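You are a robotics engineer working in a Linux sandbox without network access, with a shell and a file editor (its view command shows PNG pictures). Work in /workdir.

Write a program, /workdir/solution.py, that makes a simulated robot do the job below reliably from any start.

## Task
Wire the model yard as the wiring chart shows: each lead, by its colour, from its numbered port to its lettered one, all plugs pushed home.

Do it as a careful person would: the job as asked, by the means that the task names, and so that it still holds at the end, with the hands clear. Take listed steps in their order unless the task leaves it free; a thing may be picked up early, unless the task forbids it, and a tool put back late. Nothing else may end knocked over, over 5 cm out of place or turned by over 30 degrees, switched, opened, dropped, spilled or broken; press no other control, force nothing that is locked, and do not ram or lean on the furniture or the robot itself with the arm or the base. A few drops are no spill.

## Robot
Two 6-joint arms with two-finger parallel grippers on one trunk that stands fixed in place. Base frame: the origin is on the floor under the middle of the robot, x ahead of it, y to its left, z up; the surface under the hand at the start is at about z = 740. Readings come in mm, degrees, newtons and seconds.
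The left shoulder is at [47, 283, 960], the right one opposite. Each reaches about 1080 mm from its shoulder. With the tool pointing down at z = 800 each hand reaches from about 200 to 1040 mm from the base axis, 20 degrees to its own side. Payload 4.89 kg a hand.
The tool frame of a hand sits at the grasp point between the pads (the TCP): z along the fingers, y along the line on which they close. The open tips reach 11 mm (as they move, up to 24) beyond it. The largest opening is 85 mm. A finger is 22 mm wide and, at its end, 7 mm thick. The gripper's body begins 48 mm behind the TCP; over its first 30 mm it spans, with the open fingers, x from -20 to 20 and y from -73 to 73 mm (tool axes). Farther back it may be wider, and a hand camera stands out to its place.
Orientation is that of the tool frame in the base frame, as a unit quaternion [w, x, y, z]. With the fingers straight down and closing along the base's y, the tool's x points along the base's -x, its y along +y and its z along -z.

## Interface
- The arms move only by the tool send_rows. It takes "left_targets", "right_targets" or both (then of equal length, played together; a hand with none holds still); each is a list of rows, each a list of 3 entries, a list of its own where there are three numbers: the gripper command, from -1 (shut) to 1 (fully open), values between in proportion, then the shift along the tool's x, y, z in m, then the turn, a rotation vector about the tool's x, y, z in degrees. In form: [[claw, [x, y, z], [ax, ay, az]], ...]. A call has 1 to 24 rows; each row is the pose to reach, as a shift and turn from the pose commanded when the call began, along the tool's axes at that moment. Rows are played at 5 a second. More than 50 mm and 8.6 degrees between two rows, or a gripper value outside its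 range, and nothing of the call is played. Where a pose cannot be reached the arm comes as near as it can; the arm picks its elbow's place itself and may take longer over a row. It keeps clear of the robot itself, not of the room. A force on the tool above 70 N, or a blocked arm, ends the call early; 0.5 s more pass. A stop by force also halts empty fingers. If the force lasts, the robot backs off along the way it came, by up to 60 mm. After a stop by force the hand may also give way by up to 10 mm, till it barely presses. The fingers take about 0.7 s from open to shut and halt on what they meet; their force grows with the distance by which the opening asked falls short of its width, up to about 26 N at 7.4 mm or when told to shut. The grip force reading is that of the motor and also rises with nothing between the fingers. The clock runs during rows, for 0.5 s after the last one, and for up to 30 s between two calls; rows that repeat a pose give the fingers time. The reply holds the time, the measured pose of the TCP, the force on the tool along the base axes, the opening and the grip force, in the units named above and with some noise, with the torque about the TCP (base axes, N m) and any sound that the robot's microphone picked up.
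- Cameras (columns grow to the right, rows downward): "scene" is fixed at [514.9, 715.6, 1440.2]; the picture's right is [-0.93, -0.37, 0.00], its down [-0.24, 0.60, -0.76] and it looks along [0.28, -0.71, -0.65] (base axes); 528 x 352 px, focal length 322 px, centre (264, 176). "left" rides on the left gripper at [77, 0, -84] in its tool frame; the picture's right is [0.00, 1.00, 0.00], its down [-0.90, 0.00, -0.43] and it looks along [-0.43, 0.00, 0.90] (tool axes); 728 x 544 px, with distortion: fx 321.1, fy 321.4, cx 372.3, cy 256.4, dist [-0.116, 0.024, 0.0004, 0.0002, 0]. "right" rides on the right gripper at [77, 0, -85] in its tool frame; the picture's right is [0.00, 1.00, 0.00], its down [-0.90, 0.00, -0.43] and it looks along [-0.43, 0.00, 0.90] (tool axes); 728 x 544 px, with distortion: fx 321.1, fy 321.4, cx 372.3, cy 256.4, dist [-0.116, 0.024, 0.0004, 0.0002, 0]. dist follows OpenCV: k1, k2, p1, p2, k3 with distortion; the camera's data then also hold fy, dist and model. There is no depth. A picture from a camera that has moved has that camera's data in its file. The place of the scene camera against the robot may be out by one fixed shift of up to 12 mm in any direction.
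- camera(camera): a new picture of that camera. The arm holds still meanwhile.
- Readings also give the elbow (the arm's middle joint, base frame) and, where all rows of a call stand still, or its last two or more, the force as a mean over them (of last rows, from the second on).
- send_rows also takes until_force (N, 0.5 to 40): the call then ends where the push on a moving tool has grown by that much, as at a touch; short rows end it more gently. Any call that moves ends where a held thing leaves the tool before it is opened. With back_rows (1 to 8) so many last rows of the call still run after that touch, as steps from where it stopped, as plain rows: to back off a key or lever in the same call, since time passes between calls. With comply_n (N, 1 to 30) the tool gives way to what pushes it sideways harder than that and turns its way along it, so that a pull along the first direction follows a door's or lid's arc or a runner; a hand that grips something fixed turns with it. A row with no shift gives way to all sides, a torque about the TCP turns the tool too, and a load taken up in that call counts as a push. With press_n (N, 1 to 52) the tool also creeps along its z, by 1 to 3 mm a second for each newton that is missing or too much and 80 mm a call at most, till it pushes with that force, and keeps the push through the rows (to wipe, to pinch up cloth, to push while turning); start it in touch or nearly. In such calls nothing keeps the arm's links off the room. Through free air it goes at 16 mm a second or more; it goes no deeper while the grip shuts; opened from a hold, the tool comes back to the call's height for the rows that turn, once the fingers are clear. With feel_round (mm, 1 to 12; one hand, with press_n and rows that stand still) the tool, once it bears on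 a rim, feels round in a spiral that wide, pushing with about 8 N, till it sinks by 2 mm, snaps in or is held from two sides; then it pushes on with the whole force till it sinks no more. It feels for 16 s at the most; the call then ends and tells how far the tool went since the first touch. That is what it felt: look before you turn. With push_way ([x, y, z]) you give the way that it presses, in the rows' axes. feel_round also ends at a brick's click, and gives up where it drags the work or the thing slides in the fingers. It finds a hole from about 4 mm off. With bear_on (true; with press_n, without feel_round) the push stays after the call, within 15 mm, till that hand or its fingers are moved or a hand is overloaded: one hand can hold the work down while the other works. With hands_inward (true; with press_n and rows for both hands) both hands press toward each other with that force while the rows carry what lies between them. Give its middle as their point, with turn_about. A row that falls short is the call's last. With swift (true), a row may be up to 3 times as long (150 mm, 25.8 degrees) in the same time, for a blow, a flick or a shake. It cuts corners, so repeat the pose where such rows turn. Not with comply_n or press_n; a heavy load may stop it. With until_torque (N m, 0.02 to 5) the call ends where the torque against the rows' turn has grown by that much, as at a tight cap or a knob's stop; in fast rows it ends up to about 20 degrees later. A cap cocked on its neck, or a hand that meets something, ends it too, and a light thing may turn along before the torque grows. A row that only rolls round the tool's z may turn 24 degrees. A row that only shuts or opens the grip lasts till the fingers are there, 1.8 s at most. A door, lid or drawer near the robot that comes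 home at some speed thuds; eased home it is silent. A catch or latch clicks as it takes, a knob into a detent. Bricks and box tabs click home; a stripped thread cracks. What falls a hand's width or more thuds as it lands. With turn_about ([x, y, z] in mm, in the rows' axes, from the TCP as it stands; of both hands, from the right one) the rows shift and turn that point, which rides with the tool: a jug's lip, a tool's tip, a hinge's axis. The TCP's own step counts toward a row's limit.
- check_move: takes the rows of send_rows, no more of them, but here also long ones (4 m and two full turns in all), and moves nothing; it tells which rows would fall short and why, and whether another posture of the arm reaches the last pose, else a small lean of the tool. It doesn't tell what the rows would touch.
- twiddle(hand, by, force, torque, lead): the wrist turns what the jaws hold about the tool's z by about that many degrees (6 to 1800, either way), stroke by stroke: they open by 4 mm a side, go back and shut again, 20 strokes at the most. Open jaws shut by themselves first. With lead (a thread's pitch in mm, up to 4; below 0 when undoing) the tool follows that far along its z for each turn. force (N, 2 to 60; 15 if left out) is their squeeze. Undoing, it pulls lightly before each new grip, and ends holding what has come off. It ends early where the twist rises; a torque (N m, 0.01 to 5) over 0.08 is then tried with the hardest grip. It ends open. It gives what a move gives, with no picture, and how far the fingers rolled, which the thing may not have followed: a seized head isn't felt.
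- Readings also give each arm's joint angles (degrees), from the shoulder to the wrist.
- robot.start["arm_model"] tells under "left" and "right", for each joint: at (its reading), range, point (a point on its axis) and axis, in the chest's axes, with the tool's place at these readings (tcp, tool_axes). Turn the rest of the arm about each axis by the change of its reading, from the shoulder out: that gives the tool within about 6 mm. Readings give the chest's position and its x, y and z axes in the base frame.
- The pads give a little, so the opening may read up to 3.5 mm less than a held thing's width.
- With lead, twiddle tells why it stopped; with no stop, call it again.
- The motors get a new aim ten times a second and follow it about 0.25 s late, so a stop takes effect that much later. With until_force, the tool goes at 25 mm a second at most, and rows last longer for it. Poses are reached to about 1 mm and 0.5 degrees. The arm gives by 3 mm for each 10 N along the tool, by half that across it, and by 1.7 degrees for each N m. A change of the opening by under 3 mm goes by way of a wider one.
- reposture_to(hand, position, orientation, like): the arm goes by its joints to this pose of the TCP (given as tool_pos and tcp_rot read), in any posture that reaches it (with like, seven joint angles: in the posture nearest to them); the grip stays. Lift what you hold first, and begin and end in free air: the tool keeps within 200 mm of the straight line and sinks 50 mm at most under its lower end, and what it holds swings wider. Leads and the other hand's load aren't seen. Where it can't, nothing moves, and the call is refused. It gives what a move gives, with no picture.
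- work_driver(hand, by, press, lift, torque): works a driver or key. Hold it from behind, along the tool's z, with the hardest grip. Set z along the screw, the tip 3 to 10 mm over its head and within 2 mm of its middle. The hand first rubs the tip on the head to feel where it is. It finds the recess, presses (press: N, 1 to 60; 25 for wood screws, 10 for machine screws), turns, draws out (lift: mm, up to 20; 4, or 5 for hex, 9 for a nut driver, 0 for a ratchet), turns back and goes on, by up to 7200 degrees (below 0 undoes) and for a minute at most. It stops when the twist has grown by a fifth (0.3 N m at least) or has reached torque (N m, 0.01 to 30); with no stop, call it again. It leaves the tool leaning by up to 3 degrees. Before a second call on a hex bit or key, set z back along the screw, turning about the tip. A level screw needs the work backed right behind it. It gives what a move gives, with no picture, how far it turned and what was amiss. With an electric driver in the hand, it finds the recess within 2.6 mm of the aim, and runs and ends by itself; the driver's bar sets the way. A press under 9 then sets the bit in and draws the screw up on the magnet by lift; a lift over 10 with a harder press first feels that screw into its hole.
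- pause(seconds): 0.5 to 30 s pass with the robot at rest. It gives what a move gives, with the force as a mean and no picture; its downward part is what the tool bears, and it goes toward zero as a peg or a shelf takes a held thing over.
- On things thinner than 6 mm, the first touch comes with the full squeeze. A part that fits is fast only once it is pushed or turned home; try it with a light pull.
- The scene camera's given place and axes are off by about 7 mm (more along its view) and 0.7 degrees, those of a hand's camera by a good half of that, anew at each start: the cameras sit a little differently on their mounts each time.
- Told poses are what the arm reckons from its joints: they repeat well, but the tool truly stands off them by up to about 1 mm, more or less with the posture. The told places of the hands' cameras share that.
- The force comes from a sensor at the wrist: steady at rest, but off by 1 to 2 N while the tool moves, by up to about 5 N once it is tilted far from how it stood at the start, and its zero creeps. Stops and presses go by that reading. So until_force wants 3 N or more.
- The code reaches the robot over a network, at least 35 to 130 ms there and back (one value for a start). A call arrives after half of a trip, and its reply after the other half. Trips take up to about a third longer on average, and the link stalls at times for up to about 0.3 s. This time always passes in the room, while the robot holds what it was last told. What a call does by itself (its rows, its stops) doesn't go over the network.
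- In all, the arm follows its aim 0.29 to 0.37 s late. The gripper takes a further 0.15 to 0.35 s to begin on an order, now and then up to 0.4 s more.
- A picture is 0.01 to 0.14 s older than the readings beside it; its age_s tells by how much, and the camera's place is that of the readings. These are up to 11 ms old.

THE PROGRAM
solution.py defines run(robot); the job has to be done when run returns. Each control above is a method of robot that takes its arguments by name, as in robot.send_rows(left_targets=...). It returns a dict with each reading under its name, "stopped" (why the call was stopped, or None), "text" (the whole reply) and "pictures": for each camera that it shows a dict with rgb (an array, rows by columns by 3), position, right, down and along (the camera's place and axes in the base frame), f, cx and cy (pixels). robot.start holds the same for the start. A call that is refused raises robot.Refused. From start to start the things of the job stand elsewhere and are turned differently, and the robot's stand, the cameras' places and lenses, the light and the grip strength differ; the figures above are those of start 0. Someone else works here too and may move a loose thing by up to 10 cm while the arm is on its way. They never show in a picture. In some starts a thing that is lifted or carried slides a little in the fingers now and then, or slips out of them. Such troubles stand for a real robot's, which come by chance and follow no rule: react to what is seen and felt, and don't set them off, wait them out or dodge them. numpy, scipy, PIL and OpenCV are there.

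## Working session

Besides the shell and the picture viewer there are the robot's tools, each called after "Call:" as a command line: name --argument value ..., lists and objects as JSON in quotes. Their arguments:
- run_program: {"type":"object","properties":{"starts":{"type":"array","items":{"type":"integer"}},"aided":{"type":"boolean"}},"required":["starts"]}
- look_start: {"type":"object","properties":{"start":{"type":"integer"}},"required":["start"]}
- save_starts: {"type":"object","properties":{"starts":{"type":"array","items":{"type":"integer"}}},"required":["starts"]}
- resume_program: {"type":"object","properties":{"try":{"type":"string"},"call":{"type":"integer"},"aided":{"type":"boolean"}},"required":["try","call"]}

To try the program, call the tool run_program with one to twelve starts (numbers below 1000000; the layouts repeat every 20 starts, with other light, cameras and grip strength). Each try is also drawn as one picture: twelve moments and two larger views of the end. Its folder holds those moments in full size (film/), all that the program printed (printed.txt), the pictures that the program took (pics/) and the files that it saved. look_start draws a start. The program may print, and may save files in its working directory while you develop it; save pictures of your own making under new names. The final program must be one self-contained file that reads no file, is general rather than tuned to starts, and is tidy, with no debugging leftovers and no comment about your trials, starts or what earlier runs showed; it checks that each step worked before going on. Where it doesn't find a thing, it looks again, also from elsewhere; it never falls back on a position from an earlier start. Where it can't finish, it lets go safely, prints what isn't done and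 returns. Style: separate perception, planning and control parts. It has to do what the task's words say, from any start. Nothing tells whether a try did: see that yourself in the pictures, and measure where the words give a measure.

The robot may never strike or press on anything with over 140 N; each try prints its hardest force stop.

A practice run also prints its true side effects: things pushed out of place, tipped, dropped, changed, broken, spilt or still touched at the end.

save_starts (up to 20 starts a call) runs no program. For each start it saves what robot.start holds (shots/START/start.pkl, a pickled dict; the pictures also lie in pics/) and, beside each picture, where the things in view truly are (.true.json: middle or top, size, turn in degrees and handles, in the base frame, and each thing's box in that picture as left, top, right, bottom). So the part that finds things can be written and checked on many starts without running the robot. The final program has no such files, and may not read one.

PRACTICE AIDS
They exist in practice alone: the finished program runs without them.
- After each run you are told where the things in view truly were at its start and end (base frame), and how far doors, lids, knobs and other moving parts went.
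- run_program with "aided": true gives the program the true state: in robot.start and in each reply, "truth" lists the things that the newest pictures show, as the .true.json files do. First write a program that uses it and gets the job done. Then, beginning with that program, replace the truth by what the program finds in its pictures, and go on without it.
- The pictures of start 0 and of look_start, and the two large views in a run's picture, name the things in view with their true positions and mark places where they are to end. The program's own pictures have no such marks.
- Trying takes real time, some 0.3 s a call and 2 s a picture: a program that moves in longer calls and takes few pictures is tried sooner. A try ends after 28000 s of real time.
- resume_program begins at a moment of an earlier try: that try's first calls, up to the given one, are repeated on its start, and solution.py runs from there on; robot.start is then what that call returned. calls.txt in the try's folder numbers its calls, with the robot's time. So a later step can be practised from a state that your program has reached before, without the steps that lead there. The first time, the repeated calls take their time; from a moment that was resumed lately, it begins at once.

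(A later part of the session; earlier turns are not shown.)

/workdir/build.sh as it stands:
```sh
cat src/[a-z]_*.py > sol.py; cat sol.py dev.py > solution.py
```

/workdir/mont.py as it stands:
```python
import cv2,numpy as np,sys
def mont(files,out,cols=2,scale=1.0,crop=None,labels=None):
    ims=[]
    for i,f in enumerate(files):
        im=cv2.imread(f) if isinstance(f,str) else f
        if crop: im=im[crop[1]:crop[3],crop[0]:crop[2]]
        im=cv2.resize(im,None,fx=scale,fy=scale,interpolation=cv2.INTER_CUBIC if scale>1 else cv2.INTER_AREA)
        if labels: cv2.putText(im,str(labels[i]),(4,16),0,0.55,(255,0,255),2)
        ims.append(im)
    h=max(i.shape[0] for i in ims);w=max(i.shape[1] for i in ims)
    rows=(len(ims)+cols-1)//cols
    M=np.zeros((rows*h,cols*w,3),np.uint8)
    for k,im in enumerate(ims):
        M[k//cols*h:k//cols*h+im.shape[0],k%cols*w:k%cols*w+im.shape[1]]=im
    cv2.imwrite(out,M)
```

```bash
cd /workdir && sh build.sh && cat src/c_ports.py src/d_chart.py src/e_leads.py
```

```text
# ---- the ports ------------------------------------------------------------------------

@dataclass
class Row:
    """The common face of the three boxes: origin at the middle port, yaw the way in."""
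    origin: np.ndarray
    yaw: float

    @property
    def inward(self):
        return heading(self.yaw)

    @property
    def left(self):
        return heading(self.yaw + 90)

    @property
    def table(self):
        return self.origin[2] - PORT_HEIGHT

    def point(self, out, along, height=0.0):
        """The point so far out from the face, to the left of the middle and above the table."""
        return self.origin - out * self.inward + along * self.left + (height - PORT_HEIGHT) * UP

    def port(self, name):
        return self.point(0, PORTS[name], PORT_HEIGHT)

    def out(self, points):
        return (self.origin - points) @ self.inward

    def along(self, points):
        return (points - self.origin) @ self.left


def ring_evidence(view, xs, ys):
    """How much each place at the height of the ports looks like a light ring round a hole."""
    image = np.log(cv2.GaussianBlur(view.grey(), (0, 0), 0.5) + 20)
    grid = plane_grid((TABLE_Z + PORT_HEIGHT) * UP, heading(0), xs, heading(90), ys)
    middle = view.project(grid)
    sideways, upward = view.project(grid + heading(90)) - middle, view.project(grid + UP) - middle

    def circle(radius):
        return np.array([sample_pixels(image, middle + radius * (np.cos(a) * sideways + np.sin(a) * upward))
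                         for a in np.arange(10) * np.pi / 5])

    ring = circle(np.mean(RING_RADII))
    contrast = np.minimum((ring - circle(RING_RADII[1] + 2.5)).min(0),
                          2 * (ring.min(0) - sample_pixels(image, middle)))
    return np.clip(contrast / 0.25, 0, 1)


def find_row(views):
    """The rough place of the row of ports, or None if too few rings are seen."""
    xs, ys = np.arange(560.0, 1060.0), np.arange(-560.0, 580.0)
    evidence = np.max([ring_evidence(view, xs, ys) for view in views], axis=0)
    evidence = cv2.GaussianBlur(cv2.dilate(evidence, np.ones((15, 15))), (0, 0), 2.5)
    best_score, best = 0.0, None
    for yaw in np.arange(-15, 15.1, 0.75):
        total = sum(ndimage.shift(evidence, -np.round(offset * heading(yaw + 90)[:2]), order=0)
                    for offset in PORTS.values())
        i, j = np.unravel_index(total.argmax(), total.shape)
        if total[i, j] > best_score:
            best_score, best = total[i, j], Row(np.array([xs[i], ys[j], TABLE_Z + PORT_HEIGHT]), yaw)
    return best if best_score > 8.5 else None


def ring_pixel(view, row, guess, reach, likeness=0.85):
    """The pixel of the middle of the ring within reach of the guess; None if it isn't seen whole."""
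    step, half = 0.4, RING_RADII[1] + 3
    count = int(half / step)
    radius = np.hypot(*np.mgrid[-count:count + 1, -count:count + 1]) * step
    template = ((radius > RING_RADII[0]) & (radius < RING_RADII[1])).astype(np.float32)
    template = cv2.GaussianBlur(template, (0, 0), 0.6 / step)
    span = np.arange(-count - int(reach / step), count + int(reach / step) + 1) * step
    patch = view.sample(view.grey(), plane_grid(guess, UP, span, row.left, span))
    score = cv2.matchTemplate(patch, template, cv2.TM_CCOEFF_NORMED)
    i, j = np.unravel_index(score.argmax(), score.shape)
    if score[i, j] < likeness or not (0 < i < len(score) - 1 and 0 < j < len(score) - 1):
        return None

    def peak(a, b, c):
        return 0.5 * (a - c) / (a - 2 * b + c)

    rise = span[i + count] + step * peak(*score[i - 1:i + 2, j])
    shift = span[j + count] + step * peak(*score[i, j - 1:j + 2])
    return view.project(guess + rise * UP + shift * row.left)


def calibrate(pictures, row):
    """Fits a hand camera's mount and the row to the rings in pictures from several sides.

    Returns the mount, the row and the misfit in pixels.
    """
    start = np.r_[np.zeros(6), row.origin, row.yaw]
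    spread = np.r_[[5.0] * 3, [1.0] * 3, [30.0] * 3, 10.0]
    values, misfit = start, np.inf
    for reach, likeness in ((17, 0.75), (9, 0.8), (3, 0.88)):
        row = Row(values[6:9], values[9])
        seen = []
        for picture in pictures:
            view = View(picture, values[:6])
            found = {name: ring_pixel(view, row, row.port(name), reach, likeness) for name in PORTS
                     if unit(row.port(name) - view.centre) @ row.inward > 0.45}
            found = {name: pixel for name, pixel in found.items() if pixel is not None}
            if found:
                seen.append((picture, list(found), np.array(list(found.values()))))
        if not seen:
            return values[:6], row, np.inf

        def errors(v):
            fitted = Row(v[6:9], v[9])
            return np.concatenate([(View(picture, v[:6]).project([fitted.port(n) for n in names]) - pixels).ravel()
                                   for picture, names, pixels in seen])

        values = least_squares(lambda v: np.r_[errors(v) / 0.4, (v - start) / spread], values, loss="soft_l1").x
        misfit = 1.48 * np.median(np.abs(errors(values))) if len(seen) >= 5 else np.inf
    return values[:6], Row(values[6:9], values[9]), misfit


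# ---- colours --------------------------------------------------------------------------

def ramp(values, low, high):
    return np.clip((values - low) / (high - low), 0, 1)


def disc(diameter):
    size = int(diameter) | 1
    return cv2.getStructuringElement(cv2.MORPH_ELLIPSE, (size, size))


def balanced(rgb):
    """The picture, its squeezed highlights stretched, divided by the dull colour of its background."""
    image = rgb.astype(np.float32)
    image = cv2.GaussianBlur(image * (1 + 0.2 * ramp(image, 150, 255) ** 2 + 0.15 * ramp(image, 244, 255)), (0, 0), 0.5)
    pixels = image[::4, ::4].reshape(-1, 3)
    dull = pixels[(pixels.min(1) > 0.6 * pixels.max(1)) & (pixels.min(1) > 35)]
    if len(dull) < 100:
        return image / 128
    return image / (np.median(dull / dull.mean(1, keepdims=True), axis=0) * np.median(dull)).astype(np.float32)


def standing_out(strength, faint, plain):
    """1 where the strength is over half that of the strongest place near by, unless that is faint."""
    peak = cv2.dilate(strength, disc(11))
    return ramp(strength / (peak + 1e-6), 0.3, 0.65) * ramp(peak, faint, plain)


def hue_evidence(image):
    """For each colour but white, how surely each pixel of a balanced image shows it (0 to 1)."""
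    hue, saturation, value = cv2.split(cv2.cvtColor(image, cv2.COLOR_RGB2HSV))
    chroma = saturation * value * ramp(saturation, 0.12, 0.22) * (1 - ramp(image.min(2), 0.95, 1.1))
    vivid = standing_out(chroma, 0.14, 0.24)
    return {name: vivid * (np.abs(wrap(hue - (low + high) / 2)) <= (high - low) / 2)
            for name, (low, high) in HUES.items()}


# ---- the chart ------------------------------------------------------------------------

def glyph(ink):
    """The biggest bright mark of a patch at a standard size, as a unit vector."""
    level = ramp(ink, np.median(ink), np.percentile(ink, 98) + 1e-3).astype(np.float32)
    marks, count = ndimage.label(level > 0.45, np.ones((3, 3)))
    if count == 0:
        return np.zeros(24 * 24)
    mark = marks == 1 + np.argmax(np.bincount(marks.ravel())[1:])
    rows, columns = np.nonzero(mark)
    span = np.linspace(-0.65, 0.65, 24) * (np.ptp(rows) + 1)
    grid = np.meshgrid(span + (columns.min() + columns.max()) / 2, span + (rows.min() + rows.max()) / 2)
    shape = sample_pixels(level * cv2.dilate(mark.astype(np.uint8), disc(5)), np.stack(grid, -1))
    shape = cv2.GaussianBlur(shape, (0, 0), 0.8).ravel()
    return (shape - shape.mean()) / (np.linalg.norm(shape - shape.mean()) + 1e-9)


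def port_label(view, row, name):
    """The glyph that is printed over a port."""
    rise, shift = np.arange(38.0, 10.0, -0.4), np.arange(15.0, -15.0, -0.4)
    return glyph(view.sample(view.grey(), plane_grid(row.port(name), UP, rise, row.left, shift)))


def colour_bars(image):
    """The (column, line, width) of each coloured bar in an upright picture of the chart."""
    bars = {}
    for name, evidence in hue_evidence(image).items():
        mask = cv2.morphologyEx((evidence > 0.5).astype(np.uint8), cv2.MORPH_CLOSE, np.ones((1, 151)))
        for x, y, width, height, area in sorted(cv2.connectedComponentsWithStats(mask)[2][1:], key=lambda s: s[4]):
            if width > 60 and 4.5 < width / height < 11 and area > 0.65 * width * height:
                bars[name] = (x + width / 2, y + height / 2, width)
    return bars


def read_chart(view, row, labels):
    """Each colour's (numbered port, lettered port), or None if the chart can't be read.

    The glyphs beside the chart's bars are matched with the labels over the ports.
    """
    wall = plane_grid(row.point(-200, 0), UP, np.arange(520, 0, -0.6), row.left, np.arange(360, -360, -0.6))
    image = view.sample(balanced(view.rgb), wall)
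    bars = colour_bars(image)
    if len(bars) < len(HUES):
        return None
    columns, lines, widths = np.array(list(bars.values())).T
    width, pitch = np.median(widths), np.median(np.diff(np.sort(lines)))
    ink = -image.mean(2)

    def match(places, side, names):
        marks = [glyph(cv2.getRectSubPix(ink, (int(0.25 * width), int(1.1 * pitch)), (x + side * width, y)))
                 for x, y in places]
        likeness = np.array(marks) @ np.array([labels[name] for name in names]).T
        chosen = linear_sum_assignment(-likeness)
        return [names[k] for k in chosen[1]], likeness[chosen].min()

    best_likeness, wiring = 0.7, None
    for line in np.r_[lines + pitch, lines.min() - pitch]:
        if np.abs(lines - line).min() > 0.6 * pitch:
            places = [*zip(columns, lines), (np.median(columns), line)]
            numbers, number_likeness = match(places, -0.67, [name for name in PORTS if name.isdigit()])
            letters, letter_likeness = match(places, 0.66, [name for name in PORTS if name.isalpha()])
            if min(number_likeness, letter_likeness) > best_likeness:
                best_likeness = min(number_likeness, letter_likeness)
                wiring = dict(zip([*bars, "white"], zip(numbers, letters)))
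    return wiring


# ---- the leads ------------------------------------------------------------------------

@dataclass
class Plug:
    """A plug that lies on the table: the middle of its body and the heading of its pin."""
    colour: str
    centre: np.ndarray
    yaw: float
    likeness: float


def local_mean(image, chosen, sigma):
    """The mean colour of the chosen cells round each cell."""
    layers = np.dstack([image, np.ones_like(image[..., 0])]) * chosen[..., None]
    small = cv2.resize(layers, None, fx=0.25, fy=0.25, interpolation=cv2.INTER_AREA)
    small = cv2.GaussianBlur(small, (0, 0), sigma / 4) + 1e-3
    return cv2.resize(small[..., :3] / small[..., 3:], chosen.shape[::-1])


def against_table(image, allowed):
    """A balanced image divided by the colour that the bare table has round each cell."""
    bare = allowed & (image.min(2) > 0.7 * image.max(2)) & (image.min(2) > 0.3)
    for sigma in (20, 14, 12):
        relative = image / local_mean(image, bare, sigma)
        bare &= (relative.min(2) > 0.8) & (relative.max(2) < 1.15)
    return relative


def colour_evidence(image):
    evidence = hue_evidence(image)
    grey = image.min(2)
    evidence["white"] = standing_out((grey - 1) * (grey > 0.6 * image.max(2)), 0.17, 0.27)
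    return evidence


def plug_template():
    ahead, aside = np.abs(np.mgrid[-32:27, -14:15]).astype(float)
    ahead[:32] *= -1
    half_width = np.interp(ahead, np.array([-BOOT_LENGTH - 1, -BOOT_LENGTH, -1, 0]) - PLUG_LENGTH / 2,
                           [2.5, 3.5, 5, PLUG_WIDTH / 2 + 1])
    shape = (aside <= half_width) & (ahead <= PLUG_LENGTH / 2 + 1)
    return cv2.GaussianBlur(shape.astype(np.float32), (0, 0), 1.0)


class TableMap:
    """The table from above, a cell a mm. Lines run out from the face of the boxes, columns to the left."""

    def __init__(self, views, row, filled=(), outs=(-90, 520), alongs=(-590, 590), height=5.0):
        self.row = row
        self.outs, self.alongs = np.arange(*outs, dtype=float), np.arange(*alongs, dtype=float)
        self.grid = plane_grid(row.point(0, 0, height), -row.inward, self.outs, row.left, self.alongs)
        nearest = np.argmin([np.linalg.norm(self.grid - view.centre, axis=-1) for view in views], axis=0)
        self.image = np.zeros(self.grid.shape, np.float32)
        self.boxes = ((self.outs[:, None] < 6) & (self.alongs > min(PORTS.values()) - BOX_MARGIN)
                      & (self.alongs < max(PORTS.values()) + BOX_MARGIN)) | (self.outs[:, None] < -YARD_GAP)
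        for k, view in enumerate(views):
            image = against_table(view.sample(balanced(view.rgb), self.grid), ~self.boxes)
            self.image[nearest == k] = image[nearest == k]
        self.evidence = colour_evidence(self.image)
        self.scenery = self.boxes | self.bulky_things()
        for port in filled:
            self.scenery |= (self.outs[:, None] < 42) & (np.abs(self.alongs - PORTS[port]) < 26)
        for evidence in self.evidence.values():
            evidence[self.scenery] = 0
        self.scenery_gaps = cv2.distanceTransform((~self.scenery).astype(np.uint8), cv2.DIST_L2, 5)

    @classmethod
    def round_point(cls, view, row, filled, point, reach=100):
        out, along = row.out(point), row.along(point)
        return cls([view], row, filled, (out - reach, out + reach), (along - reach, along + reach))

    def bulky_things(self):
        """Where coloured things stand that are far too wide for a lead."""
        vivid = (sum(self.evidence[colour] for colour in HUES) > 0.15) & ~self.boxes
        wide = cv2.morphologyEx(vivid.astype(np.uint8), cv2.MORPH_OPEN, disc(31))
        bulky = np.zeros(vivid.shape, np.uint8)
        for outline in cv2.findContours(cv2.dilate(wide, disc(81)), cv2.RETR_EXTERNAL, cv2.CHAIN_APPROX_SIMPLE)[0]:
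            cv2.fillConvexPoly(bulky, cv2.convexHull(outline), 1)
        return cv2.erode(bulky, disc(69)) > 0

    def clutter(self, colour):
        """Where anything is but the lead of this colour."""
        return np.max([self.scenery] + [self.evidence[other] for other in COLOURS if other != colour], axis=0)

    def pieces(self, colour):
        """The pieces in which a lead shows, numbered; whatever lies across it cuts it up."""
        pieces, _ = ndimage.label(self.evidence[colour] > 0.5, np.ones((3, 3)))
        return pieces * (np.bincount(pieces.ravel())[pieces] > 140)

    def cuts(self, colour):
        return max(len(np.unique(self.pieces(colour))) - 2, 0)

    def points(self, colour):
        """A sample of the places that a lead covers."""
        return self.grid[::4, ::4][self.pieces(colour)[::4, ::4] > 0]

    def cord(self, colour):
        """Points on the middle of a cord, each with the cord's heading there."""
        mask = self.pieces(colour) > 0
        depth = cv2.GaussianBlur(cv2.distanceTransform(mask.astype(np.uint8), cv2.DIST_L2, 5), (0, 0), 1.0)
        cells = np.argwhere(mask)
        found, taken = [], np.zeros(mask.shape, np.uint8)
        for i, j in np.argwhere(mask & (depth > 0.85 * cv2.dilate(depth, disc(5))) & (depth < 5.5)):
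            if not taken[i, j]:
                cv2.circle(taken, (int(j), int(i)), 4, 1, -1)
                near = cells[np.abs(cells - (i, j)).max(1) <= 14]
                near = self.grid[tuple(near[np.hypot(*(near - (i, j)).T) <= 14].T)]
                spreads, axes = np.linalg.eigh(np.cov(near[:, :2].T))
                offset = near.mean(0) - self.grid[i, j]
                if spreads[1] > 6 * spreads[0] and np.linalg.norm(offset) < 3.5:
                    across = np.r_[axes[:, 0], 0]
                    point = self.grid[i, j] + (offset @ across) * across
                    found.append((np.r_[point[:2], self.row.table], bearing(axes[:, 1])))
        return found

    def room(self, obstacles):
        """A function that tells how far points are from the nearest obstacle."""
        gaps = cv2.distanceTransform((~obstacles).astype(np.uint8), cv2.DIST_L2, 5)
        return lambda points: sample_pixels(gaps, self.cell(np.asarray(points))[None])[0]

    def cell(self, points):
        """The (column, line) of points."""
        return np.stack([self.row.along(points) - self.alongs[0], self.row.out(points) - self.outs[0]], -1)

    def patch(self, layer, centre, yaw, ahead, aside):
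        """A layer's values at so many mm ahead of and beside a point, as seen along a heading."""
        points = plane_grid(centre, heading(yaw), np.asarray(ahead), heading(yaw + 90), np.asarray(aside))
        return sample_pixels(layer.astype(np.float32, copy=False), self.cell(points))

    def holds(self, port, colour):
        """Whether a plug of this colour stands in a port; for a map at the height of the ports."""
        body = self.patch(self.evidence[colour], self.row.port(port), self.row.yaw, np.arange(-26, -8), np.arange(-4, 5))
        return body.mean() > 0.4

    def fit_plug(self, colour, guess, yaws, reach):
        template, best = plug_template(), None
        ahead, aside = np.arange(-32 - reach, 27 + reach), np.arange(-14 - reach, 15 + reach)
        for yaw in yaws:
            patch = self.patch(self.evidence[colour], guess, yaw, ahead, aside)
            _, likeness, _, (j, i) = cv2.minMaxLoc(cv2.matchTemplate(patch, template, cv2.TM_CCOEFF_NORMED))
            if best is None or likeness > best.likeness:
                centre = guess + (i - reach) * heading(yaw) + (j - reach) * heading(yaw + 90)
                best = Plug(colour, centre, wrap(yaw), likeness)
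        return best

    def plugs(self, colour):
        """The plugs of a colour that show, the surest first."""
        mass = cv2.GaussianBlur(self.evidence[colour], (0, 0), 5.0)
        peaks = np.argwhere((mass == cv2.dilate(mass, disc(13))) & (mass > 0.5))
        found = []
        for i, j in sorted(peaks, key=lambda p: -mass[tuple(p)])[:8]:
            rough = self.fit_plug(colour, self.grid[i, j], np.arange(0, 360, 10), 9)
            found.append(self.fit_plug(colour, rough.centre, rough.yaw + np.arange(-8, 9, 2), 2))
        plugs = []
        for plug in sorted(found, key=lambda p: -p.likeness):
            if plug.likeness > 0.72 and all(np.linalg.norm(plug.centre - p.centre) > PLUG_WIDTH for p in plugs):
                plug.centre[2] = self.row.table + PLUG_WIDTH / 2
                plugs.append(plug)
        return plugs
```

Call:
run_program --starts '[80,81,97,84]'

```text
start 80: the program ran to its end; ended at 1048 s after 516 calls; force stops 0; side effects: none; picture: runs/008_start80/film.png
truly, at the start (base frame, mm): red lead middle [543.0, -116.0, 743.0]; red plug middle [662.0, -69.0, 747.0], turned -81.0 degrees; red plug middle [671.0, -123.0, 747.0], turned -81.0 degrees; blue lead middle [563.0, 377.0, 743.0]; blue plug middle [691.0, 380.0, 747.0], turned -101.0 degrees; blue plug middle [681.0, 327.0, 747.0], turned -101.0 degrees; yellow lead middle [587.0, -269.0, 744.0]; yellow plug middle [709.0, -310.0, 747.0], turned -121.0 degrees; yellow plug middle [681.0, -356.0, 747.0], turned -121.0 degrees; green lead middle [622.0, 173.0, 743.0]; green plug middle [747.0, 147.0, 747.0], turned -114.0 degrees; green plug middle [725.0, 97.0, 747.0], turned -114.0 degrees; white lead middle [576.0, -280.0, 744.0];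 white plug middle [679.0, -200.0, 747.0], turned -69.0 degrees; white plug middle [699.0, -253.0, 747.0], turned -67.0 degrees; purple lead middle [626.0, 282.0, 743.0]
truly, at the end (base frame, mm): red lead middle [657.0, 185.0, 752.0]; red plug middle [776.0, 260.0, 774.0], turned -90.0 degrees; red plug middle [776.0, 108.0, 774.0], turned -90.0 degrees; blue lead middle [669.0, 173.0, 763.0]; blue plug middle [776.0, 300.0, 774.0], turned 90.0 degrees; blue plug middle [776.0, 72.0, 774.0], turned -90.0 degrees; yellow lead middle [661.0, 106.0, 762.0]; yellow plug middle [773.0, 179.0, 774.0], turned -87.0 degrees; yellow plug middle [776.0, 36.0, 774.0], turned -90.0 degrees; green lead middle [664.0, 112.0, 752.0]; green plug middle [776.0, 220.0, 774.0], turned -90.0 degrees; green plug middle [776.0, 0.0, 774.0], turned -91.0 degrees; white lead middle [695.0, -94.0, 766.0]; white plug middle [776.0, -230.0, 774.0], turned -90.0 degrees; white plug middle [776.0, -36.0, 774.0], turned 147.0 degrees; purple lead middle [658.0, -120.0, 751.0]
the yellow plug has come out of port 3
the yellow plug is hemmed in
the yellow plug is hemmed in
the white plug has come out of port F
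all leads are wired

start 81: the program ran to its end; ended at 843 s after 408 calls; force stops 0; side effects: none; picture: runs/008_start81/film.png
truly, at the start (base frame, mm): red lead middle [513.0, -148.0, 743.0]; red plug middle [620.0, -77.0, 747.0], turned -69.0 degrees; red plug middle [639.0, -128.0, 747.0], turned -72.0 degrees; blue lead middle [470.0, 246.0, 743.0]; blue plug middle [596.0, 271.0, 747.0], turned -91.0 degrees; blue plug middle [595.0, 217.0, 747.0], turned -91.0 degrees; yellow lead middle [543.0, -308.0, 743.0]; yellow plug middle [667.0, -275.0, 747.0], turned -87.0 degrees; yellow plug middle [670.0, -329.0, 747.0], turned -87.0 degrees; green lead middle [477.0, -6.0, 743.0]; green plug middle [590.0, 55.0, 747.0], turned -74.0 degrees; green plug middle [605.0, 3.0, 747.0], turned -74.0 degrees; white lead middle [482.0, -206.0, 744.0]; white plug middle [598.0, -177.0, 747.0], turned -90.0 degrees; white plug middle [616.0, -227.0, 747.0], turned -90.0 degrees; purple lead middle [569.0, 245.0, 747.0]
truly, at the end (base frame, mm): red lead middle [608.0, 190.0, 752.0]; red plug middle [726.0, 260.0, 774.0], turned -90.0 degrees; red plug middle [726.0, 108.0, 775.0], turned -90.0 degrees; blue lead middle [616.0, 187.0, 752.0]; blue plug middle [726.0, 300.0, 774.0], turned -90.0 degrees; blue plug middle [726.0, 72.0, 774.0], turned -90.0 degrees; yellow lead middle [607.0, 120.0, 756.0]; yellow plug middle [726.0, 180.0, 774.0], turned -90.0 degrees; yellow plug middle [726.0, 36.0, 774.0], turned -90.0 degrees; green lead middle [624.0, 122.0, 760.0]; green plug middle [726.0, 0.0, 774.0], turned 90.0 degrees; green plug middle [726.0, 220.0, 774.0], turned 136.0 degrees; white lead middle [612.0, -138.0, 751.0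]; white plug middle [726.0, -36.0, 774.0], turned -90.0 degrees; white plug middle [726.0, -230.0, 774.0], turned -90.0 degrees; purple lead middle [625.0, -124.0, 761.0]
the plug doesn't go into port 4
all leads are wired

start 97: the program ran to its end; ended at 791 s after 367 calls; force stops 0; side effects: none; picture: runs/008_start97/film.png
truly, at the start (base frame, mm): red lead middle [526.0, -115.0, 743.0]; red plug middle [630.0, -57.0, 747.0], turned -87.0 degrees; red plug middle [661.0, -105.0, 747.0], turned -72.0 degrees; blue lead middle [610.0, 268.0, 745.0]; blue plug middle [710.0, 346.0, 747.0], turned -67.0 degrees; blue plug middle [736.0, 298.0, 747.0], turned -59.0 degrees; yellow lead middle [665.0, -395.0, 743.0]; yellow plug middle [774.0, -327.0, 747.0], turned -70.0 degrees; yellow plug middle [793.0, -378.0, 747.0], turned -70.0 degrees; green lead middle [539.0, 41.0, 744.0]; green plug middle [665.0, 63.0, 747.0], turned -92.0 degrees; green plug middle [664.0, 9.0, 747.0], turned -95.0 degrees; white lead middle [537.0, -170.0, 744.0]; white plug middle [664.0, -193.0, 747.0], turned -108.0 degrees; white plug middle [644.0, -242.0, 747.0], turned -115.0 degrees; purple lead middle [603.0, 254.0, 743.0]
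truly, at the end (base frame, mm): red lead middle [657.0, 179.0, 753.0]; red plug middle [776.0, 260.0, 773.0], turned -90.0 degrees; red plug middle [776.0, 108.0, 774.0], turned -90.0 degrees; blue lead middle [666.0, 187.0, 751.0]; blue plug middle [776.0, 300.0, 774.0], turned -90.0 degrees; blue plug middle [776.0, 72.0, 774.0], turned -90.0 degrees; yellow lead middle [671.0, 103.0, 759.0]; yellow plug middle [776.0, 180.0, 774.0], turned -90.0 degrees; yellow plug middle [776.0, 36.0, 774.0], turned -90.0 degrees; green lead middle [665.0, 112.0, 751.0]; green plug middle [776.0, 220.0, 774.0], turned -90.0 degrees; green plug middle [776.0, 0.0, 774.0], turned -91.0 degrees; white lead middle [671.0, -143.0, 753.0]; white plug middle [775.0, -230.0, 775.0], turned -90.0 degrees; white plug middle [776.0, -36.0, 773.0], turned -90.0 degrees; purple lead middle [657.0, -126.0, 751.0]
the fingers closed to 0.0 mm on the orange cord
all leads are wired

start 84: the program ran to its end; ended at 752 s after 381 calls; force stops 0; side effects: none; picture: runs/008_start84/film.png
truly, at the start (base frame, mm): red lead middle [645.0, -151.0, 743.0]; red plug middle [772.0, -133.0, 747.0], turned -94.0 degrees; red plug middle [769.0, -186.0, 747.0], turned -94.0 degrees; blue lead middle [617.0, 234.0, 743.0]; blue plug middle [710.0, 320.0, 747.0], turned -57.0 degrees; blue plug middle [739.0, 276.0, 747.0], turned -57.0 degrees; yellow lead middle [672.0, -410.0, 743.0]; yellow plug middle [798.0, -383.0, 747.0], turned -90.0 degrees; yellow plug middle [798.0, -437.0, 747.0], turned -90.0 degrees; green lead middle [647.0, 121.0, 745.0]; green plug middle [773.0, 96.0, 747.0], turned -114.0 degrees; green plug middle [751.0, 47.0, 747.0], turned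 -113.0 degrees; white lead middle [586.0, -293.0, 743.0]; white plug middle [698.0, -229.0, 747.0], turned -72.0 degrees; white plug middle [714.0, -281.0, 747.0], turned -72.0 degrees; purple lead middle [614.0, 129.0, 743.0]
truly, at the end (base frame, mm): red lead middle [707.0, 139.0, 755.0]; red plug middle [826.0, 210.0, 775.0], turned -90.0 degrees; red plug middle [826.0, 58.0, 774.0], turned -90.0 degrees; blue lead middle [716.0, 133.0, 752.0]; blue plug middle [826.0, 250.0, 774.0], turned -90.0 degrees; blue plug middle [826.0, 22.0, 774.0], turned -90.0 degrees; yellow lead middle [707.0, 62.0, 753.0]; yellow plug middle [826.0, 130.0, 774.0], turned -90.0 degrees; yellow plug middle [826.0, -14.0, 775.0], turned -90.0 degrees; green lead middle [714.0, 60.0, 751.0]; green plug middle [826.0, 170.0, 773.0], turned -90.0 degrees; green plug middle [826.0, -50.0, 774.0], turned -90.0 degrees; white lead middle [711.0, -186.0, 753.0]; white plug middle [826.0, -86.0, 774.0], turned -90.0 degrees; white plug middle [826.0, -280.0, 774.0], turned -90.0 degrees; purple lead middle [706.0, -193.0, 755.0]
all leads are wired
```

```bash
cd /workdir && cat runs/008_start80/log.txt | cut -c1-200
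```

```text
misfit 0.17
misfit 0.09
{'red': ('1', 'B'), 'orange': ('7', 'G'), 'yellow': ('3', 'D'), 'green': ('4', 'C'), 'blue': ('2', 'A'), 'purple': ('6', 'E'), 'white': ('5', 'F')} [(array([-4.4,  1.2, -3.8,  0.2, -0.1,  0.1]), array
STEP 1 L green plug (68,98) y-24 c1.0 -> (455,215) (455,-209)
   42 left 76.5 [721.9, 100.1, 767.1] F [-0.1, 0.0, 1.6] w 14.0 None []
   43 left 81.3 [748.6, 145.2, 1253.8] F [-0.9, -0.2, 0.4] w 14.0 None []
   44 left 85.9 [335.0, 215.2, 1253.6] F [-0.3, -0.1, 0.5] w 14.0 None []
   45 left 91.5 [335.4, -200.1, 854.7] F [0.0, 0.9, 0.6] w 14.0 None []
   46 left 92.9 [335.0, -208.9, 787.2] F [-0.9, 0.1, 1.0] w 14.0 None []
   47 left 95.1 [334.9, -209.0, 767.0] F [0.0, 0.2, 2.1] w 14.0 TOUCH []
STEP 2 L purple plug (55,223) y-14 c1.5 -> (380,215) (380,-209)
   62 left 123.4 [734.4, 224.7, 766.7] F [-1.3, -0.1, 0.6] w 14.0 None []
   63 left 128.2 [756.2, 276.2, 1253.3] F [-0.9, 0.6, -0.6] w 14.0 None []
   64 left 132.3 [409.6, 217.9, 1254.0] F [-0.2, 0.7, 0.6] w 14.0 None []
   65 left 137.9 [409.0, -199.5, 856.4] F [-0.3, 0.6, 1.2] w 14.0 None []
   66 left 139.3 [409.0, -208.6, 789.6] F [-0.3, 1.1, 1.0] w 14.0 None []
   67 left 141.3 [408.9, -208.5, 768.4] F [-0.3, 0.8, 1.6] w 14.0 None []
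STEP 3 L red plug (134,-69) y12 c0.1 -> (336,25) B
   82 left 169.4 [656.5, -70.1, 767.2] F [-0.3, 0.5, 1.0] w 14.0 None []
   83 left 174.4 [621.0, -15.8, 1253.5] F [-1.0, 0.0, 0.2] w 14.0 None []
   84 left 177.4 [452.0, 26.2, 1252.3] F [0.4, 0.1, -0.2] w 14.0 None []
   85 left 183.0 [738.8, 260.0, 838.7] F [0.1, -0.1, 1.1] w 14.0 None []
   86 left 184.9 [754.8, 259.7, 793.7] F [-0.5, -0.3, 0.5] w 14.0 None []
   87 left 186.0 [754.8, 259.7, 793.8] F [-0.7, -0.2, 0.6] w 14.0 None []
   88 left 187.2 [754.5, 260.9, 794.8] F [-0.7, -0.4, 0.4] w 14.0 None []
   89 left 190.1 [770.6, 260.1, 794.4] F [-1.9, 0.0, 0.2] w 14.0 TOUCH ['heard: snap']
STEP 4 L red plug (338,26) y-130 c0.0 -> 1
   104 left 218.0 [450.8, 28.3, 766.9] F [0.2, 1.1, 0.9] w 14.0 None []
   105 left 219.6 [446.8, 22.8, 838.7] F [-0.2, 0.4, 0.1] w 14.0 None []
   106 left 224.0 [738.3, 109.1, 839.0] F [-1.2, 0.1, 0.7] w 14.0 None []
   107 left 225.9 [753.5, 109.4, 794.9] F [-0.5, 0.1, 0.6] w 14.0 None []
   108 left 227.0 [753.5, 109.4, 795.0] F [-0.5, 0.0, 0.6] w 14.0 None []
   109 left 228.2 [754.9, 108.3, 794.2] F [-0.5, -0.1, 0.7] w 14.0 None []
   110 left 230.9 [769.8, 108.0, 793.5] F [-2.3, 0.1, -0.5] w 14.0 TOUCH ['heard: snap']
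STEP 5 L blue plug (114,329) y-8 c0.1 -> (336,307) 2
   124 left 254.5 [676.4, 329.0, 767.2] F [-0.2, 0.0, 1.4] w 14.0 None []
   125 left 259.2 [691.2, 380.6, 1254.2] F [-1.0, -0.1, -0.5] w 14.0 None []
   126 left 262.8 [453.2, 306.4, 1253.6] F [-0.3, 0.4, 0.3] w 14.0 None []
   127 left 268.4 [739.4, 71.9, 838.7] F [-0.4, 0.2, 1.3] w 14.0 None []
   128 left 270.4 [753.8, 72.6, 794.0] F [-0.5, 0.0, 0.9] w 14.0 None []
   129 left 271.5 [753.8, 72.6, 794.0] F [-0.5, -0.1, 0.9] w 14.0 None []
   130 left 272.7 [755.0, 73.0, 794.9] F [-0.8, 0.1, 0.5] w 14.0 None []
   131 left 275.3 [771.8, 72.2, 794.0] F [-17.6, 2.1, 3.1] w 14.0 None ['heard: snap']
STEP 6 L blue plug (285,239) y130 c0.0 -> A
   144 left 299.9 [503.5, 240.1, 767.0] F [0.8, -0.2, 0.1] w 14.0 None []
   145 left 301.5 [500.5, 243.1, 838.0] F [0.6, 0.1, -1.0] w 14.0 None []
   146 left 305.9 [739.0, 300.7, 839.2] F [-1.0, -0.1, 0.2] w 14.0 None []
   147 left 307.9 [754.1, 300.6, 794.9] F [-0.6, 0.5, 0.0] w 14.0 None []
   148 left 310.6 [770.0, 300.0, 793.8] F [-2.1, 0.6, 0.1] w 14.0 TOUCH ['heard: snap']
STEP 7 R orange plug (121,25) y14 c2.0 -> (320,-155) (320,269)
   162 right 335.6 [669.2, 27.4, 767.7] F [0.5, -0.1, 0.0] w 14.0 None []
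   163 right 340.4 [680.0, -35.9, 1253.7] F [0.0, -0.4, -0.5] w 14.0 None []
   164 right 344.1 [470.7, -153.2, 1254.6] F [0.4, -0.4, -0.6] w 14.0 None []
   165 right 349.7 [470.0, 261.7, 855.2] F [0.2, -0.6, 0.0] w 14.0 None []
   166 right 351.1 [469.8, 269.8, 787.7] F [0.1, -0.5, 0.3] w 14.0 None []
   167 right 353.1 [469.9, 269.8, 767.8] F [0.0, 0.1, 0.1] w 14.0 None []
STEP 8 L green plug (448,196) y88 c0.7 -> (265,-45) C
   182 left 381.3 [342.0, 198.8, 767.7] F [0.0, -0.4, 0.3] w 14.0 None []
   183 left 386.9 [340.8, -184.5, 1223.5] F [0.3, -0.2, -0.9] w 14.0 None []
   184 left 388.1 [347.9, -159.9, 1254.8] F [-0.4, -0.2, -1.1] w 14.0 None []
   185 left 391.4 [524.9, -43.7, 1254.8] F [-0.3, 0.3, -0.6] w 14.0 None []
   186 left 396.8 [738.3, 221.0, 839.4] F [-1.0, -0.2, 0.7] w 14.0 None []
   187 left 398.8 [753.6, 221.1, 794.6] F [-0.2, 0.1, 0.5] w 14.0 None []
   188 left 399.9 [753.6, 221.1, 794.7] F [-0.3, 0.3, 0.5] w 14.0 None []
   189 left 401.2 [754.8, 220.6, 794.8] F [-0.7, -0.2, 0.3] w 14.0 None []
   190 left 404.0 [770.4, 220.0, 794.2] F [-2.5, 0.4, 0.0] w 14.0 TOUCH ['heard: snap']
STEP 9 L green plug (244,-25) y-98 c0.0 -> 4
   205 left 430.5 [545.4, -28.9, 767.4] F [-0.5, 0.5, 0.8] w 14.0 None []
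   206 left 432.1 [544.8, -30.4, 839.2] F [-0.5, 0.7, 0.3] w 14.0 None []
   207 left 435.6 [739.2, 1.9, 839.6] F [-0.9, -0.1, 0.3] w 14.0 None []
   208 left 437.6 [754.6, 1.7, 794.9] F [-0.8, -0.4, 0.6] w 14.0 None []
   209 left 438.7 [754.6, 1.7, 795.0] F [-0.7, -0.4, 0.8] w 14.0 None []
   210 left 439.9 [754.2, 0.1, 795.1] F [-0.2, 0.8, 0.6] w 14.0 None []
   211 left 442.7 [769.9, 0.2, 794.3] F [-2.2, 0.9, -1.1] w 14.0 TOUCH ['heard: snap']
STEP 10 R yellow plug (85,-308) y-28 c1.3 -> (265,-85) D
   226 right 468.9 [703.8, -307.1, 767.6] F [0.6, -0.8, 0.4] w 14.0 None []
   227 right 473.7 [682.6, -356.1, 1254.0] F [0.2, -0.5, -0.5] w 14.0 None []
   228 right 477.7 [525.1, -85.0, 1253.7] F [0.1, -0.4, -0.7] w 14.0 None []
   229 right 483.0 [738.2, 179.9, 838.7] F [0.3, -0.5, -0.2] w 14.0 None []
   230 right 485.0 [753.0, 180.1, 794.5] F [0.6, -0.6, 0.1] w 14.0 None []
   231 right 486.1 [753.1, 180.1, 794.6] F [0.5, -0.7, 0.2] w 14.0 None []
   232 right 487.3 [753.7, 180.3, 795.0] F [0.4, -0.7, 0.0] w 14.0 None []
   233 right 489.9 [770.4, 180.0, 794.6] F [-16.7, -5.2, 1.6] w 14.0 None ['heard: snap']
STEP 11 L yellow plug (230,-74) y-142 c0.0 -> 3
   248 left 518.8 [558.3, -77.4, 766.9] F [-0.3, 0.8, 0.5] w 14.0 None []
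   249 left 520.4 [554.2, -77.2, 838.4] F [-0.6, 1.0, 0.2] w 14.0 None []
   250 left 525.0 [738.2, 37.0, 839.0] F [-0.9, -0.5, -0.1] w 14.0 None []
   251 left 526.9 [754.1, 37.2, 794.3] F [-0.9, 0.4, 0.7] w 14.0 None []
   252 left 528.0 [754.1, 37.1, 794.4] F [-0.6, 0.6, 0.8] w 14.0 None []
   253 left 529.2 [754.4, 36.2, 794.1] F [-1.0, 0.5, 0.7] w 14.0 None []
   254 left 531.8 [770.5, 36.3, 793.9] F [-17.9, 2.1, 1.5] w 14.0 None ['heard: snap']
STEP 12 R orange plug (320,270) y92 c0.1 -> (336,-343) 7
   269 right 559.6 [469.4, 272.9, 768.0] F [-0.2, -0.2, 0.5] w 14.0 None []
   270 right 565.2 [466.3, -137.0, 1239.7] F [-0.1, -0.3, -0.6] w 14.0 None []
   271 right 566.2 [466.5, -136.9, 1254.2] F [-0.1, -0.2, -1.0] w 14.0 None []
   272 right 569.4 [453.3, -343.3, 1253.5] F [-0.1, 0.4, -0.3] w 14.0 None []
   273 right 574.9 [739.1, -108.1, 839.7] F [-0.3, -0.8, 0.6] w 14.0 None []
   274 right 576.9 [753.9, -107.8, 795.3] F [0.3, -0.3, -0.1] w 14.0 None []
   275 right 579.5 [771.7, -108.2, 795.6] F [-13.1, -4.2, 4.1] w 14.0 None ['heard: snap']
STEP 13 R orange plug (318,-354) y-126 c0.0 -> G
   287 right 603.0 [471.8, -354.6, 767.5] F [-0.1, -0.6, 1.2] w 14.0 None []
   288 right 604.6 [468.4, -358.7, 838.5] F [-0.2, -0.7, 0.0] w 14.0 None []
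   289 right 608.8 [739.0, -269.8, 838.4] F [-0.1, -0.3, 0.4] w 14.0 None []
   290 right 610.8 [753.5, -269.7, 794.6] F [-0.2, -0.7, 0.7] w 14.0 None []
   291 right 613.3 [770.4, -270.1, 794.6] F [-15.0, -2.6, 1.9] w 14.0 None ['heard: snap']
STEP 14 R purple plug (375,154) y68 c0.1 -> (336,-307) 6
   303 right 635.7 [415.4, 156.7, 767.7] F [-0.6, -0.3, 0.7] w 14.0 None []
   304 right 641.3 [406.6, -213.1, 1253.4] F [0.1, -0.5, -0.2] w 14.0 None []
   305 right 643.8 [453.6, -307.1, 1253.2] F [-0.6, -0.5, 0.3] w 14.0 None []
   306 right 649.4 [739.1, -71.4, 839.2] F [0.4, -0.7, 0.5] w 14.0 None []
   307 right 651.4 [754.4, -71.7, 795.4] F [0.0, -0.9, 0.8] w 14.0 None []
   308 right 652.5 [754.3, -71.6, 795.5] F [0.1, -0.9, 0.7] w 14.0 None []
   309 right 653.7 [753.1, -71.7, 794.6] F [0.0, -0.8, 0.6] w 14.0 None []
   310 right 656.3 [771.7, -72.2, 794.9] F [-12.4, -4.4, 3.4] w 14.0 None ['heard: snap']
STEP 15 R purple plug (327,-309) y-126 c0.0 -> E
   322 right 678.8 [462.7, -310.1, 767.1] F [0.0, -0.7, 0.6] w 14.0 None []
   323 right 680.4 [459.1, -313.5, 838.4] F [-0.1, -0.6, -0.1] w 14.0 None []
   324 right 684.6 [738.9, -190.0, 838.1] F [-0.4, -0.9, 0.4] w 14.0 None []
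   325 right 686.6 [753.2, -189.3, 794.7] F [-0.3, -0.8, 0.5] w 14.0 None []
   326 right 687.7 [753.2, -189.4, 794.7] F [-0.3, -1.0, 0.3] w 14.0 None []
   327 right 688.9 [753.2, -189.4, 794.7] F [0.1, -0.8, 0.4] w 14.0 None []
   328 right 691.4 [770.2, -190.1, 794.6] F [-18.2, -4.8, 3.5] w 14.0 None ['heard: snap']
STEP 16 R white plug (305,-57) y-138 c1.8 -> (336,5) F
   342 right 715.8 [488.1, -57.8, 767.8] F [0.0, -0.3, 0.3] w 14.0 None []
   343 right 720.5 [566.2, -5.7, 1254.8] F [0.1, -0.8, 0.2] w 14.0 None []
   344 right 724.9 [453.1, 7.5, 1253.7] F [0.6, -0.9, -0.2] w 14.0 None []
   345 right 730.5 [738.9, -228.8, 839.5] F [-0.4, -0.7, 0.9] w 14.0 None []
   346 right 732.5 [753.7, -229.4, 795.9] F [-0.6, -0.3, 0.3] w 14.0 None []
   347 right 733.6 [753.7, -229.3, 796.0] F [-0.6, -0.3, 0.1] w 14.0 None []
   348 right 734.7 [753.8, -229.1, 794.9] F [0.0, -0.3, 0.1] w 14.0 None []
   349 right 737.3 [771.3, -229.9, 794.8] F [-16.0, -4.7, 4.4] w 14.0 None ['heard: snap']
STEP 17 L white CORD (182,43) y-59 c2.6 -> (300,-0) (253,-36)
   361 left 757.8 [608.8, 43.7, 766.6] F [-0.5, 0.9, 2.2] w 18.0 TOUCH []
   363 left 760.8 [608.8, 43.7, 766.8] F [-1.0, 0.8, 0.6] w 3.2 None []
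   364 left 762.5 [608.0, 43.6, 869.5] F [0.0, 0.7, -0.5] w 2.8 None []
   365 left 765.3 [490.3, -0.4, 869.9] F [0.2, -0.1, 0.0] w 2.8 None ['heard: pop']
   366 left 767.3 [536.7, -36.0, 774.5] F [-0.6, 0.9, 0.1] w 2.8 None []
   367 left 768.7 [536.7, -35.7, 766.3] F [-0.8, 0.4, 0.9] w 2.8 None []
STEP 18 L yellow plug (110,4) y40 c0.0 -> 3
SETBACK the yellow plug is hemmed in
STEP 19 L yellow plug (110,4) y40 c0.0 -> 3
SETBACK the yellow plug is hemmed in
STEP 20 R yellow CORD (149,-21) y190 c3.5 -> (375,75) (314,92)
   408 right 838.5 [642.6, -21.5, 763.9] F [-0.4, -0.3, 0.7] w 18.4 TOUCH []
   410 right 841.5 [642.8, -21.4, 765.1] F [-0.6, 0.0, 0.3] w 2.4 None []
   411 right 843.2 [640.7, -20.5, 874.9] F [-0.4, -0.9, -0.2] w 2.4 None []
   412 right 848.8 [415.2, 75.4, 875.0] F [-0.2, -0.4, -0.3] w 2.4 None []
   413 right 850.2 [415.1, 75.5, 875.3] F [-0.7, -0.8, -0.2] w 2.4 None []
   414 right 852.2 [476.4, 92.2, 775.1] F [-0.6, -0.7, 0.1] w 2.4 None []
   415 right 853.6 [475.7, 92.1, 767.3] F [-0.6, -0.3, 0.7] w 2.4 None []
STEP 21 L yellow plug (357,61) y-138 c0.0 -> 3
   430 left 879.6 [431.5, 62.1, 767.4] F [0.0, 0.5, 3.6] w 14.0 None []
   431 left 881.2 [428.3, 57.3, 838.8] F [-0.1, 0.7, -0.5] w 14.0 None []
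   432 left 885.8 [738.8, 36.5, 839.4] F [-0.7, 0.3, -0.6] w 14.0 None []
   433 left 887.8 [754.5, 36.4, 794.2] F [-0.5, 0.6, 0.0] w 14.0 None []
   434 left 890.4 [771.0, 36.2, 794.6] F [-17.4, 1.3, 2.2] w 14.0 None ['heard: snap']
STEP 22 R white CORD (157,38) y-106 c5.1 -> (375,-250) (270,-244)
   446 right 912.4 [632.9, 38.2, 764.2] F [-0.8, -0.7, 0.4] w 18.4 TOUCH []
   448 right 915.1 [632.9, 38.0, 764.8] F [-0.7, -0.8, 0.3] w 2.8 None []
   449 right 917.3 [633.5, 38.8, 916.8] F [-0.3, -1.5, -1.1] w 2.8 None []
   450 right 921.9 [415.2, -249.0, 919.3] F [-0.5, -0.6, -0.2] w 2.8 None ['heard: pop']
   451 right 924.5 [520.2, -244.1, 775.9] F [-0.5, -0.5, 0.3] w 2.8 None []
   452 right 925.9 [520.8, -244.4, 768.3] F [-0.5, -0.9, 0.5] w 2.8 None []
STEP 23 R white plug (89,-232) y6 c0.1 -> (336,5) F
   477 right 966.3 [700.8, -232.7, 767.8] F [-0.7, -0.8, 0.4] w 14.0 None []
   478 right 971.5 [458.2, -241.4, 1253.7] F [-0.4, -1.0, -0.5] w 14.0 None []
   479 right 975.1 [453.6, 5.6, 1253.0] F [0.2, -0.9, -0.6] w 14.0 None []
   480 right 980.7 [739.9, -230.3, 838.6] F [-0.6, -0.9, -0.3] w 14.0 None []
   481 right 982.7 [754.4, -229.8, 795.1] F [0.1, -1.0, 0.2] w 14.0 None []
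   482 right 983.8 [754.4, -229.8, 795.2] F [0.0, -0.9, 0.2] w 14.0 None []
   483 right 985.0 [753.5, -230.1, 795.4] F [0.1, -1.0, 0.2] w 14.0 None []
   484 right 987.6 [770.7, -230.2, 794.9] F [-16.5, -4.4, 3.4] w 14.0 None ['heard: snap']
STEP 24 R white plug (339,-32) y112 c0.0 -> 5
   499 right 1012.9 [451.0, -33.4, 768.2] F [-0.4, -0.7, 0.2] w 14.0 None []
   500 right 1014.5 [448.2, -26.1, 839.2] F [-0.4, -1.1, -0.5] w 14.0 None []
   501 right 1018.3 [738.7, -33.9, 839.0] F [-0.6, -0.7, -0.3] w 14.0 None []
   502 right 1020.2 [753.7, -34.5, 795.3] F [-0.3, -1.4, 0.3] w 14.0 None []
   503 right 1021.3 [753.7, -34.5, 795.3] F [-0.3, -0.9, 0.0] w 14.0 None []
   504 right 1022.5 [754.0, -35.3, 795.4] F [-0.2, -0.9, 0.0] w 14.0 None []
   505 right 1025.1 [772.5, -36.3, 795.1] F [-11.6, -4.4, 1.9] w 14.0 None ['heard: snap']
```

View /workdir/runs/008_start80/film.png

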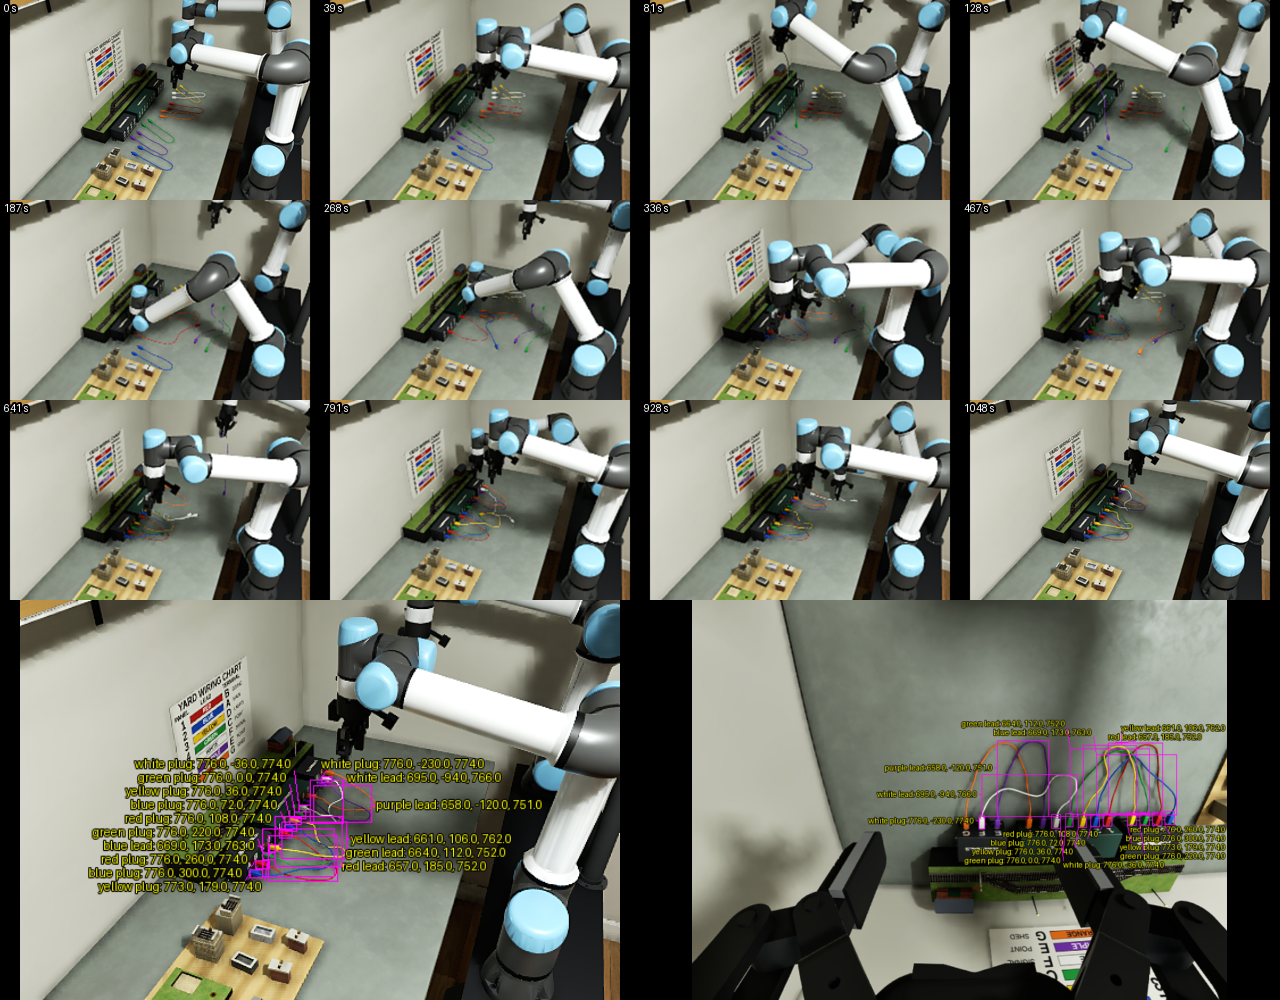

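```bash
cd /workdir && cat mm.py && python mm.py 008_start80 1 12 0.45 && cp v/a.png v/a1.png && python mm.py 008_start80 13 24 0.45
```

```text
import sys,glob
from mont import mont
n=sys.argv[1]; a,b=int(sys.argv[2]),int(sys.argv[3]); sc=float(sys.argv[4]) if len(sys.argv)>4 else 0.45
f=sorted(glob.glob(f'runs/{n}/map*.jpg'))[a-1:b]
mont(f,'v/a.png',max(1,int(1700/(1180*sc))),sc)
```

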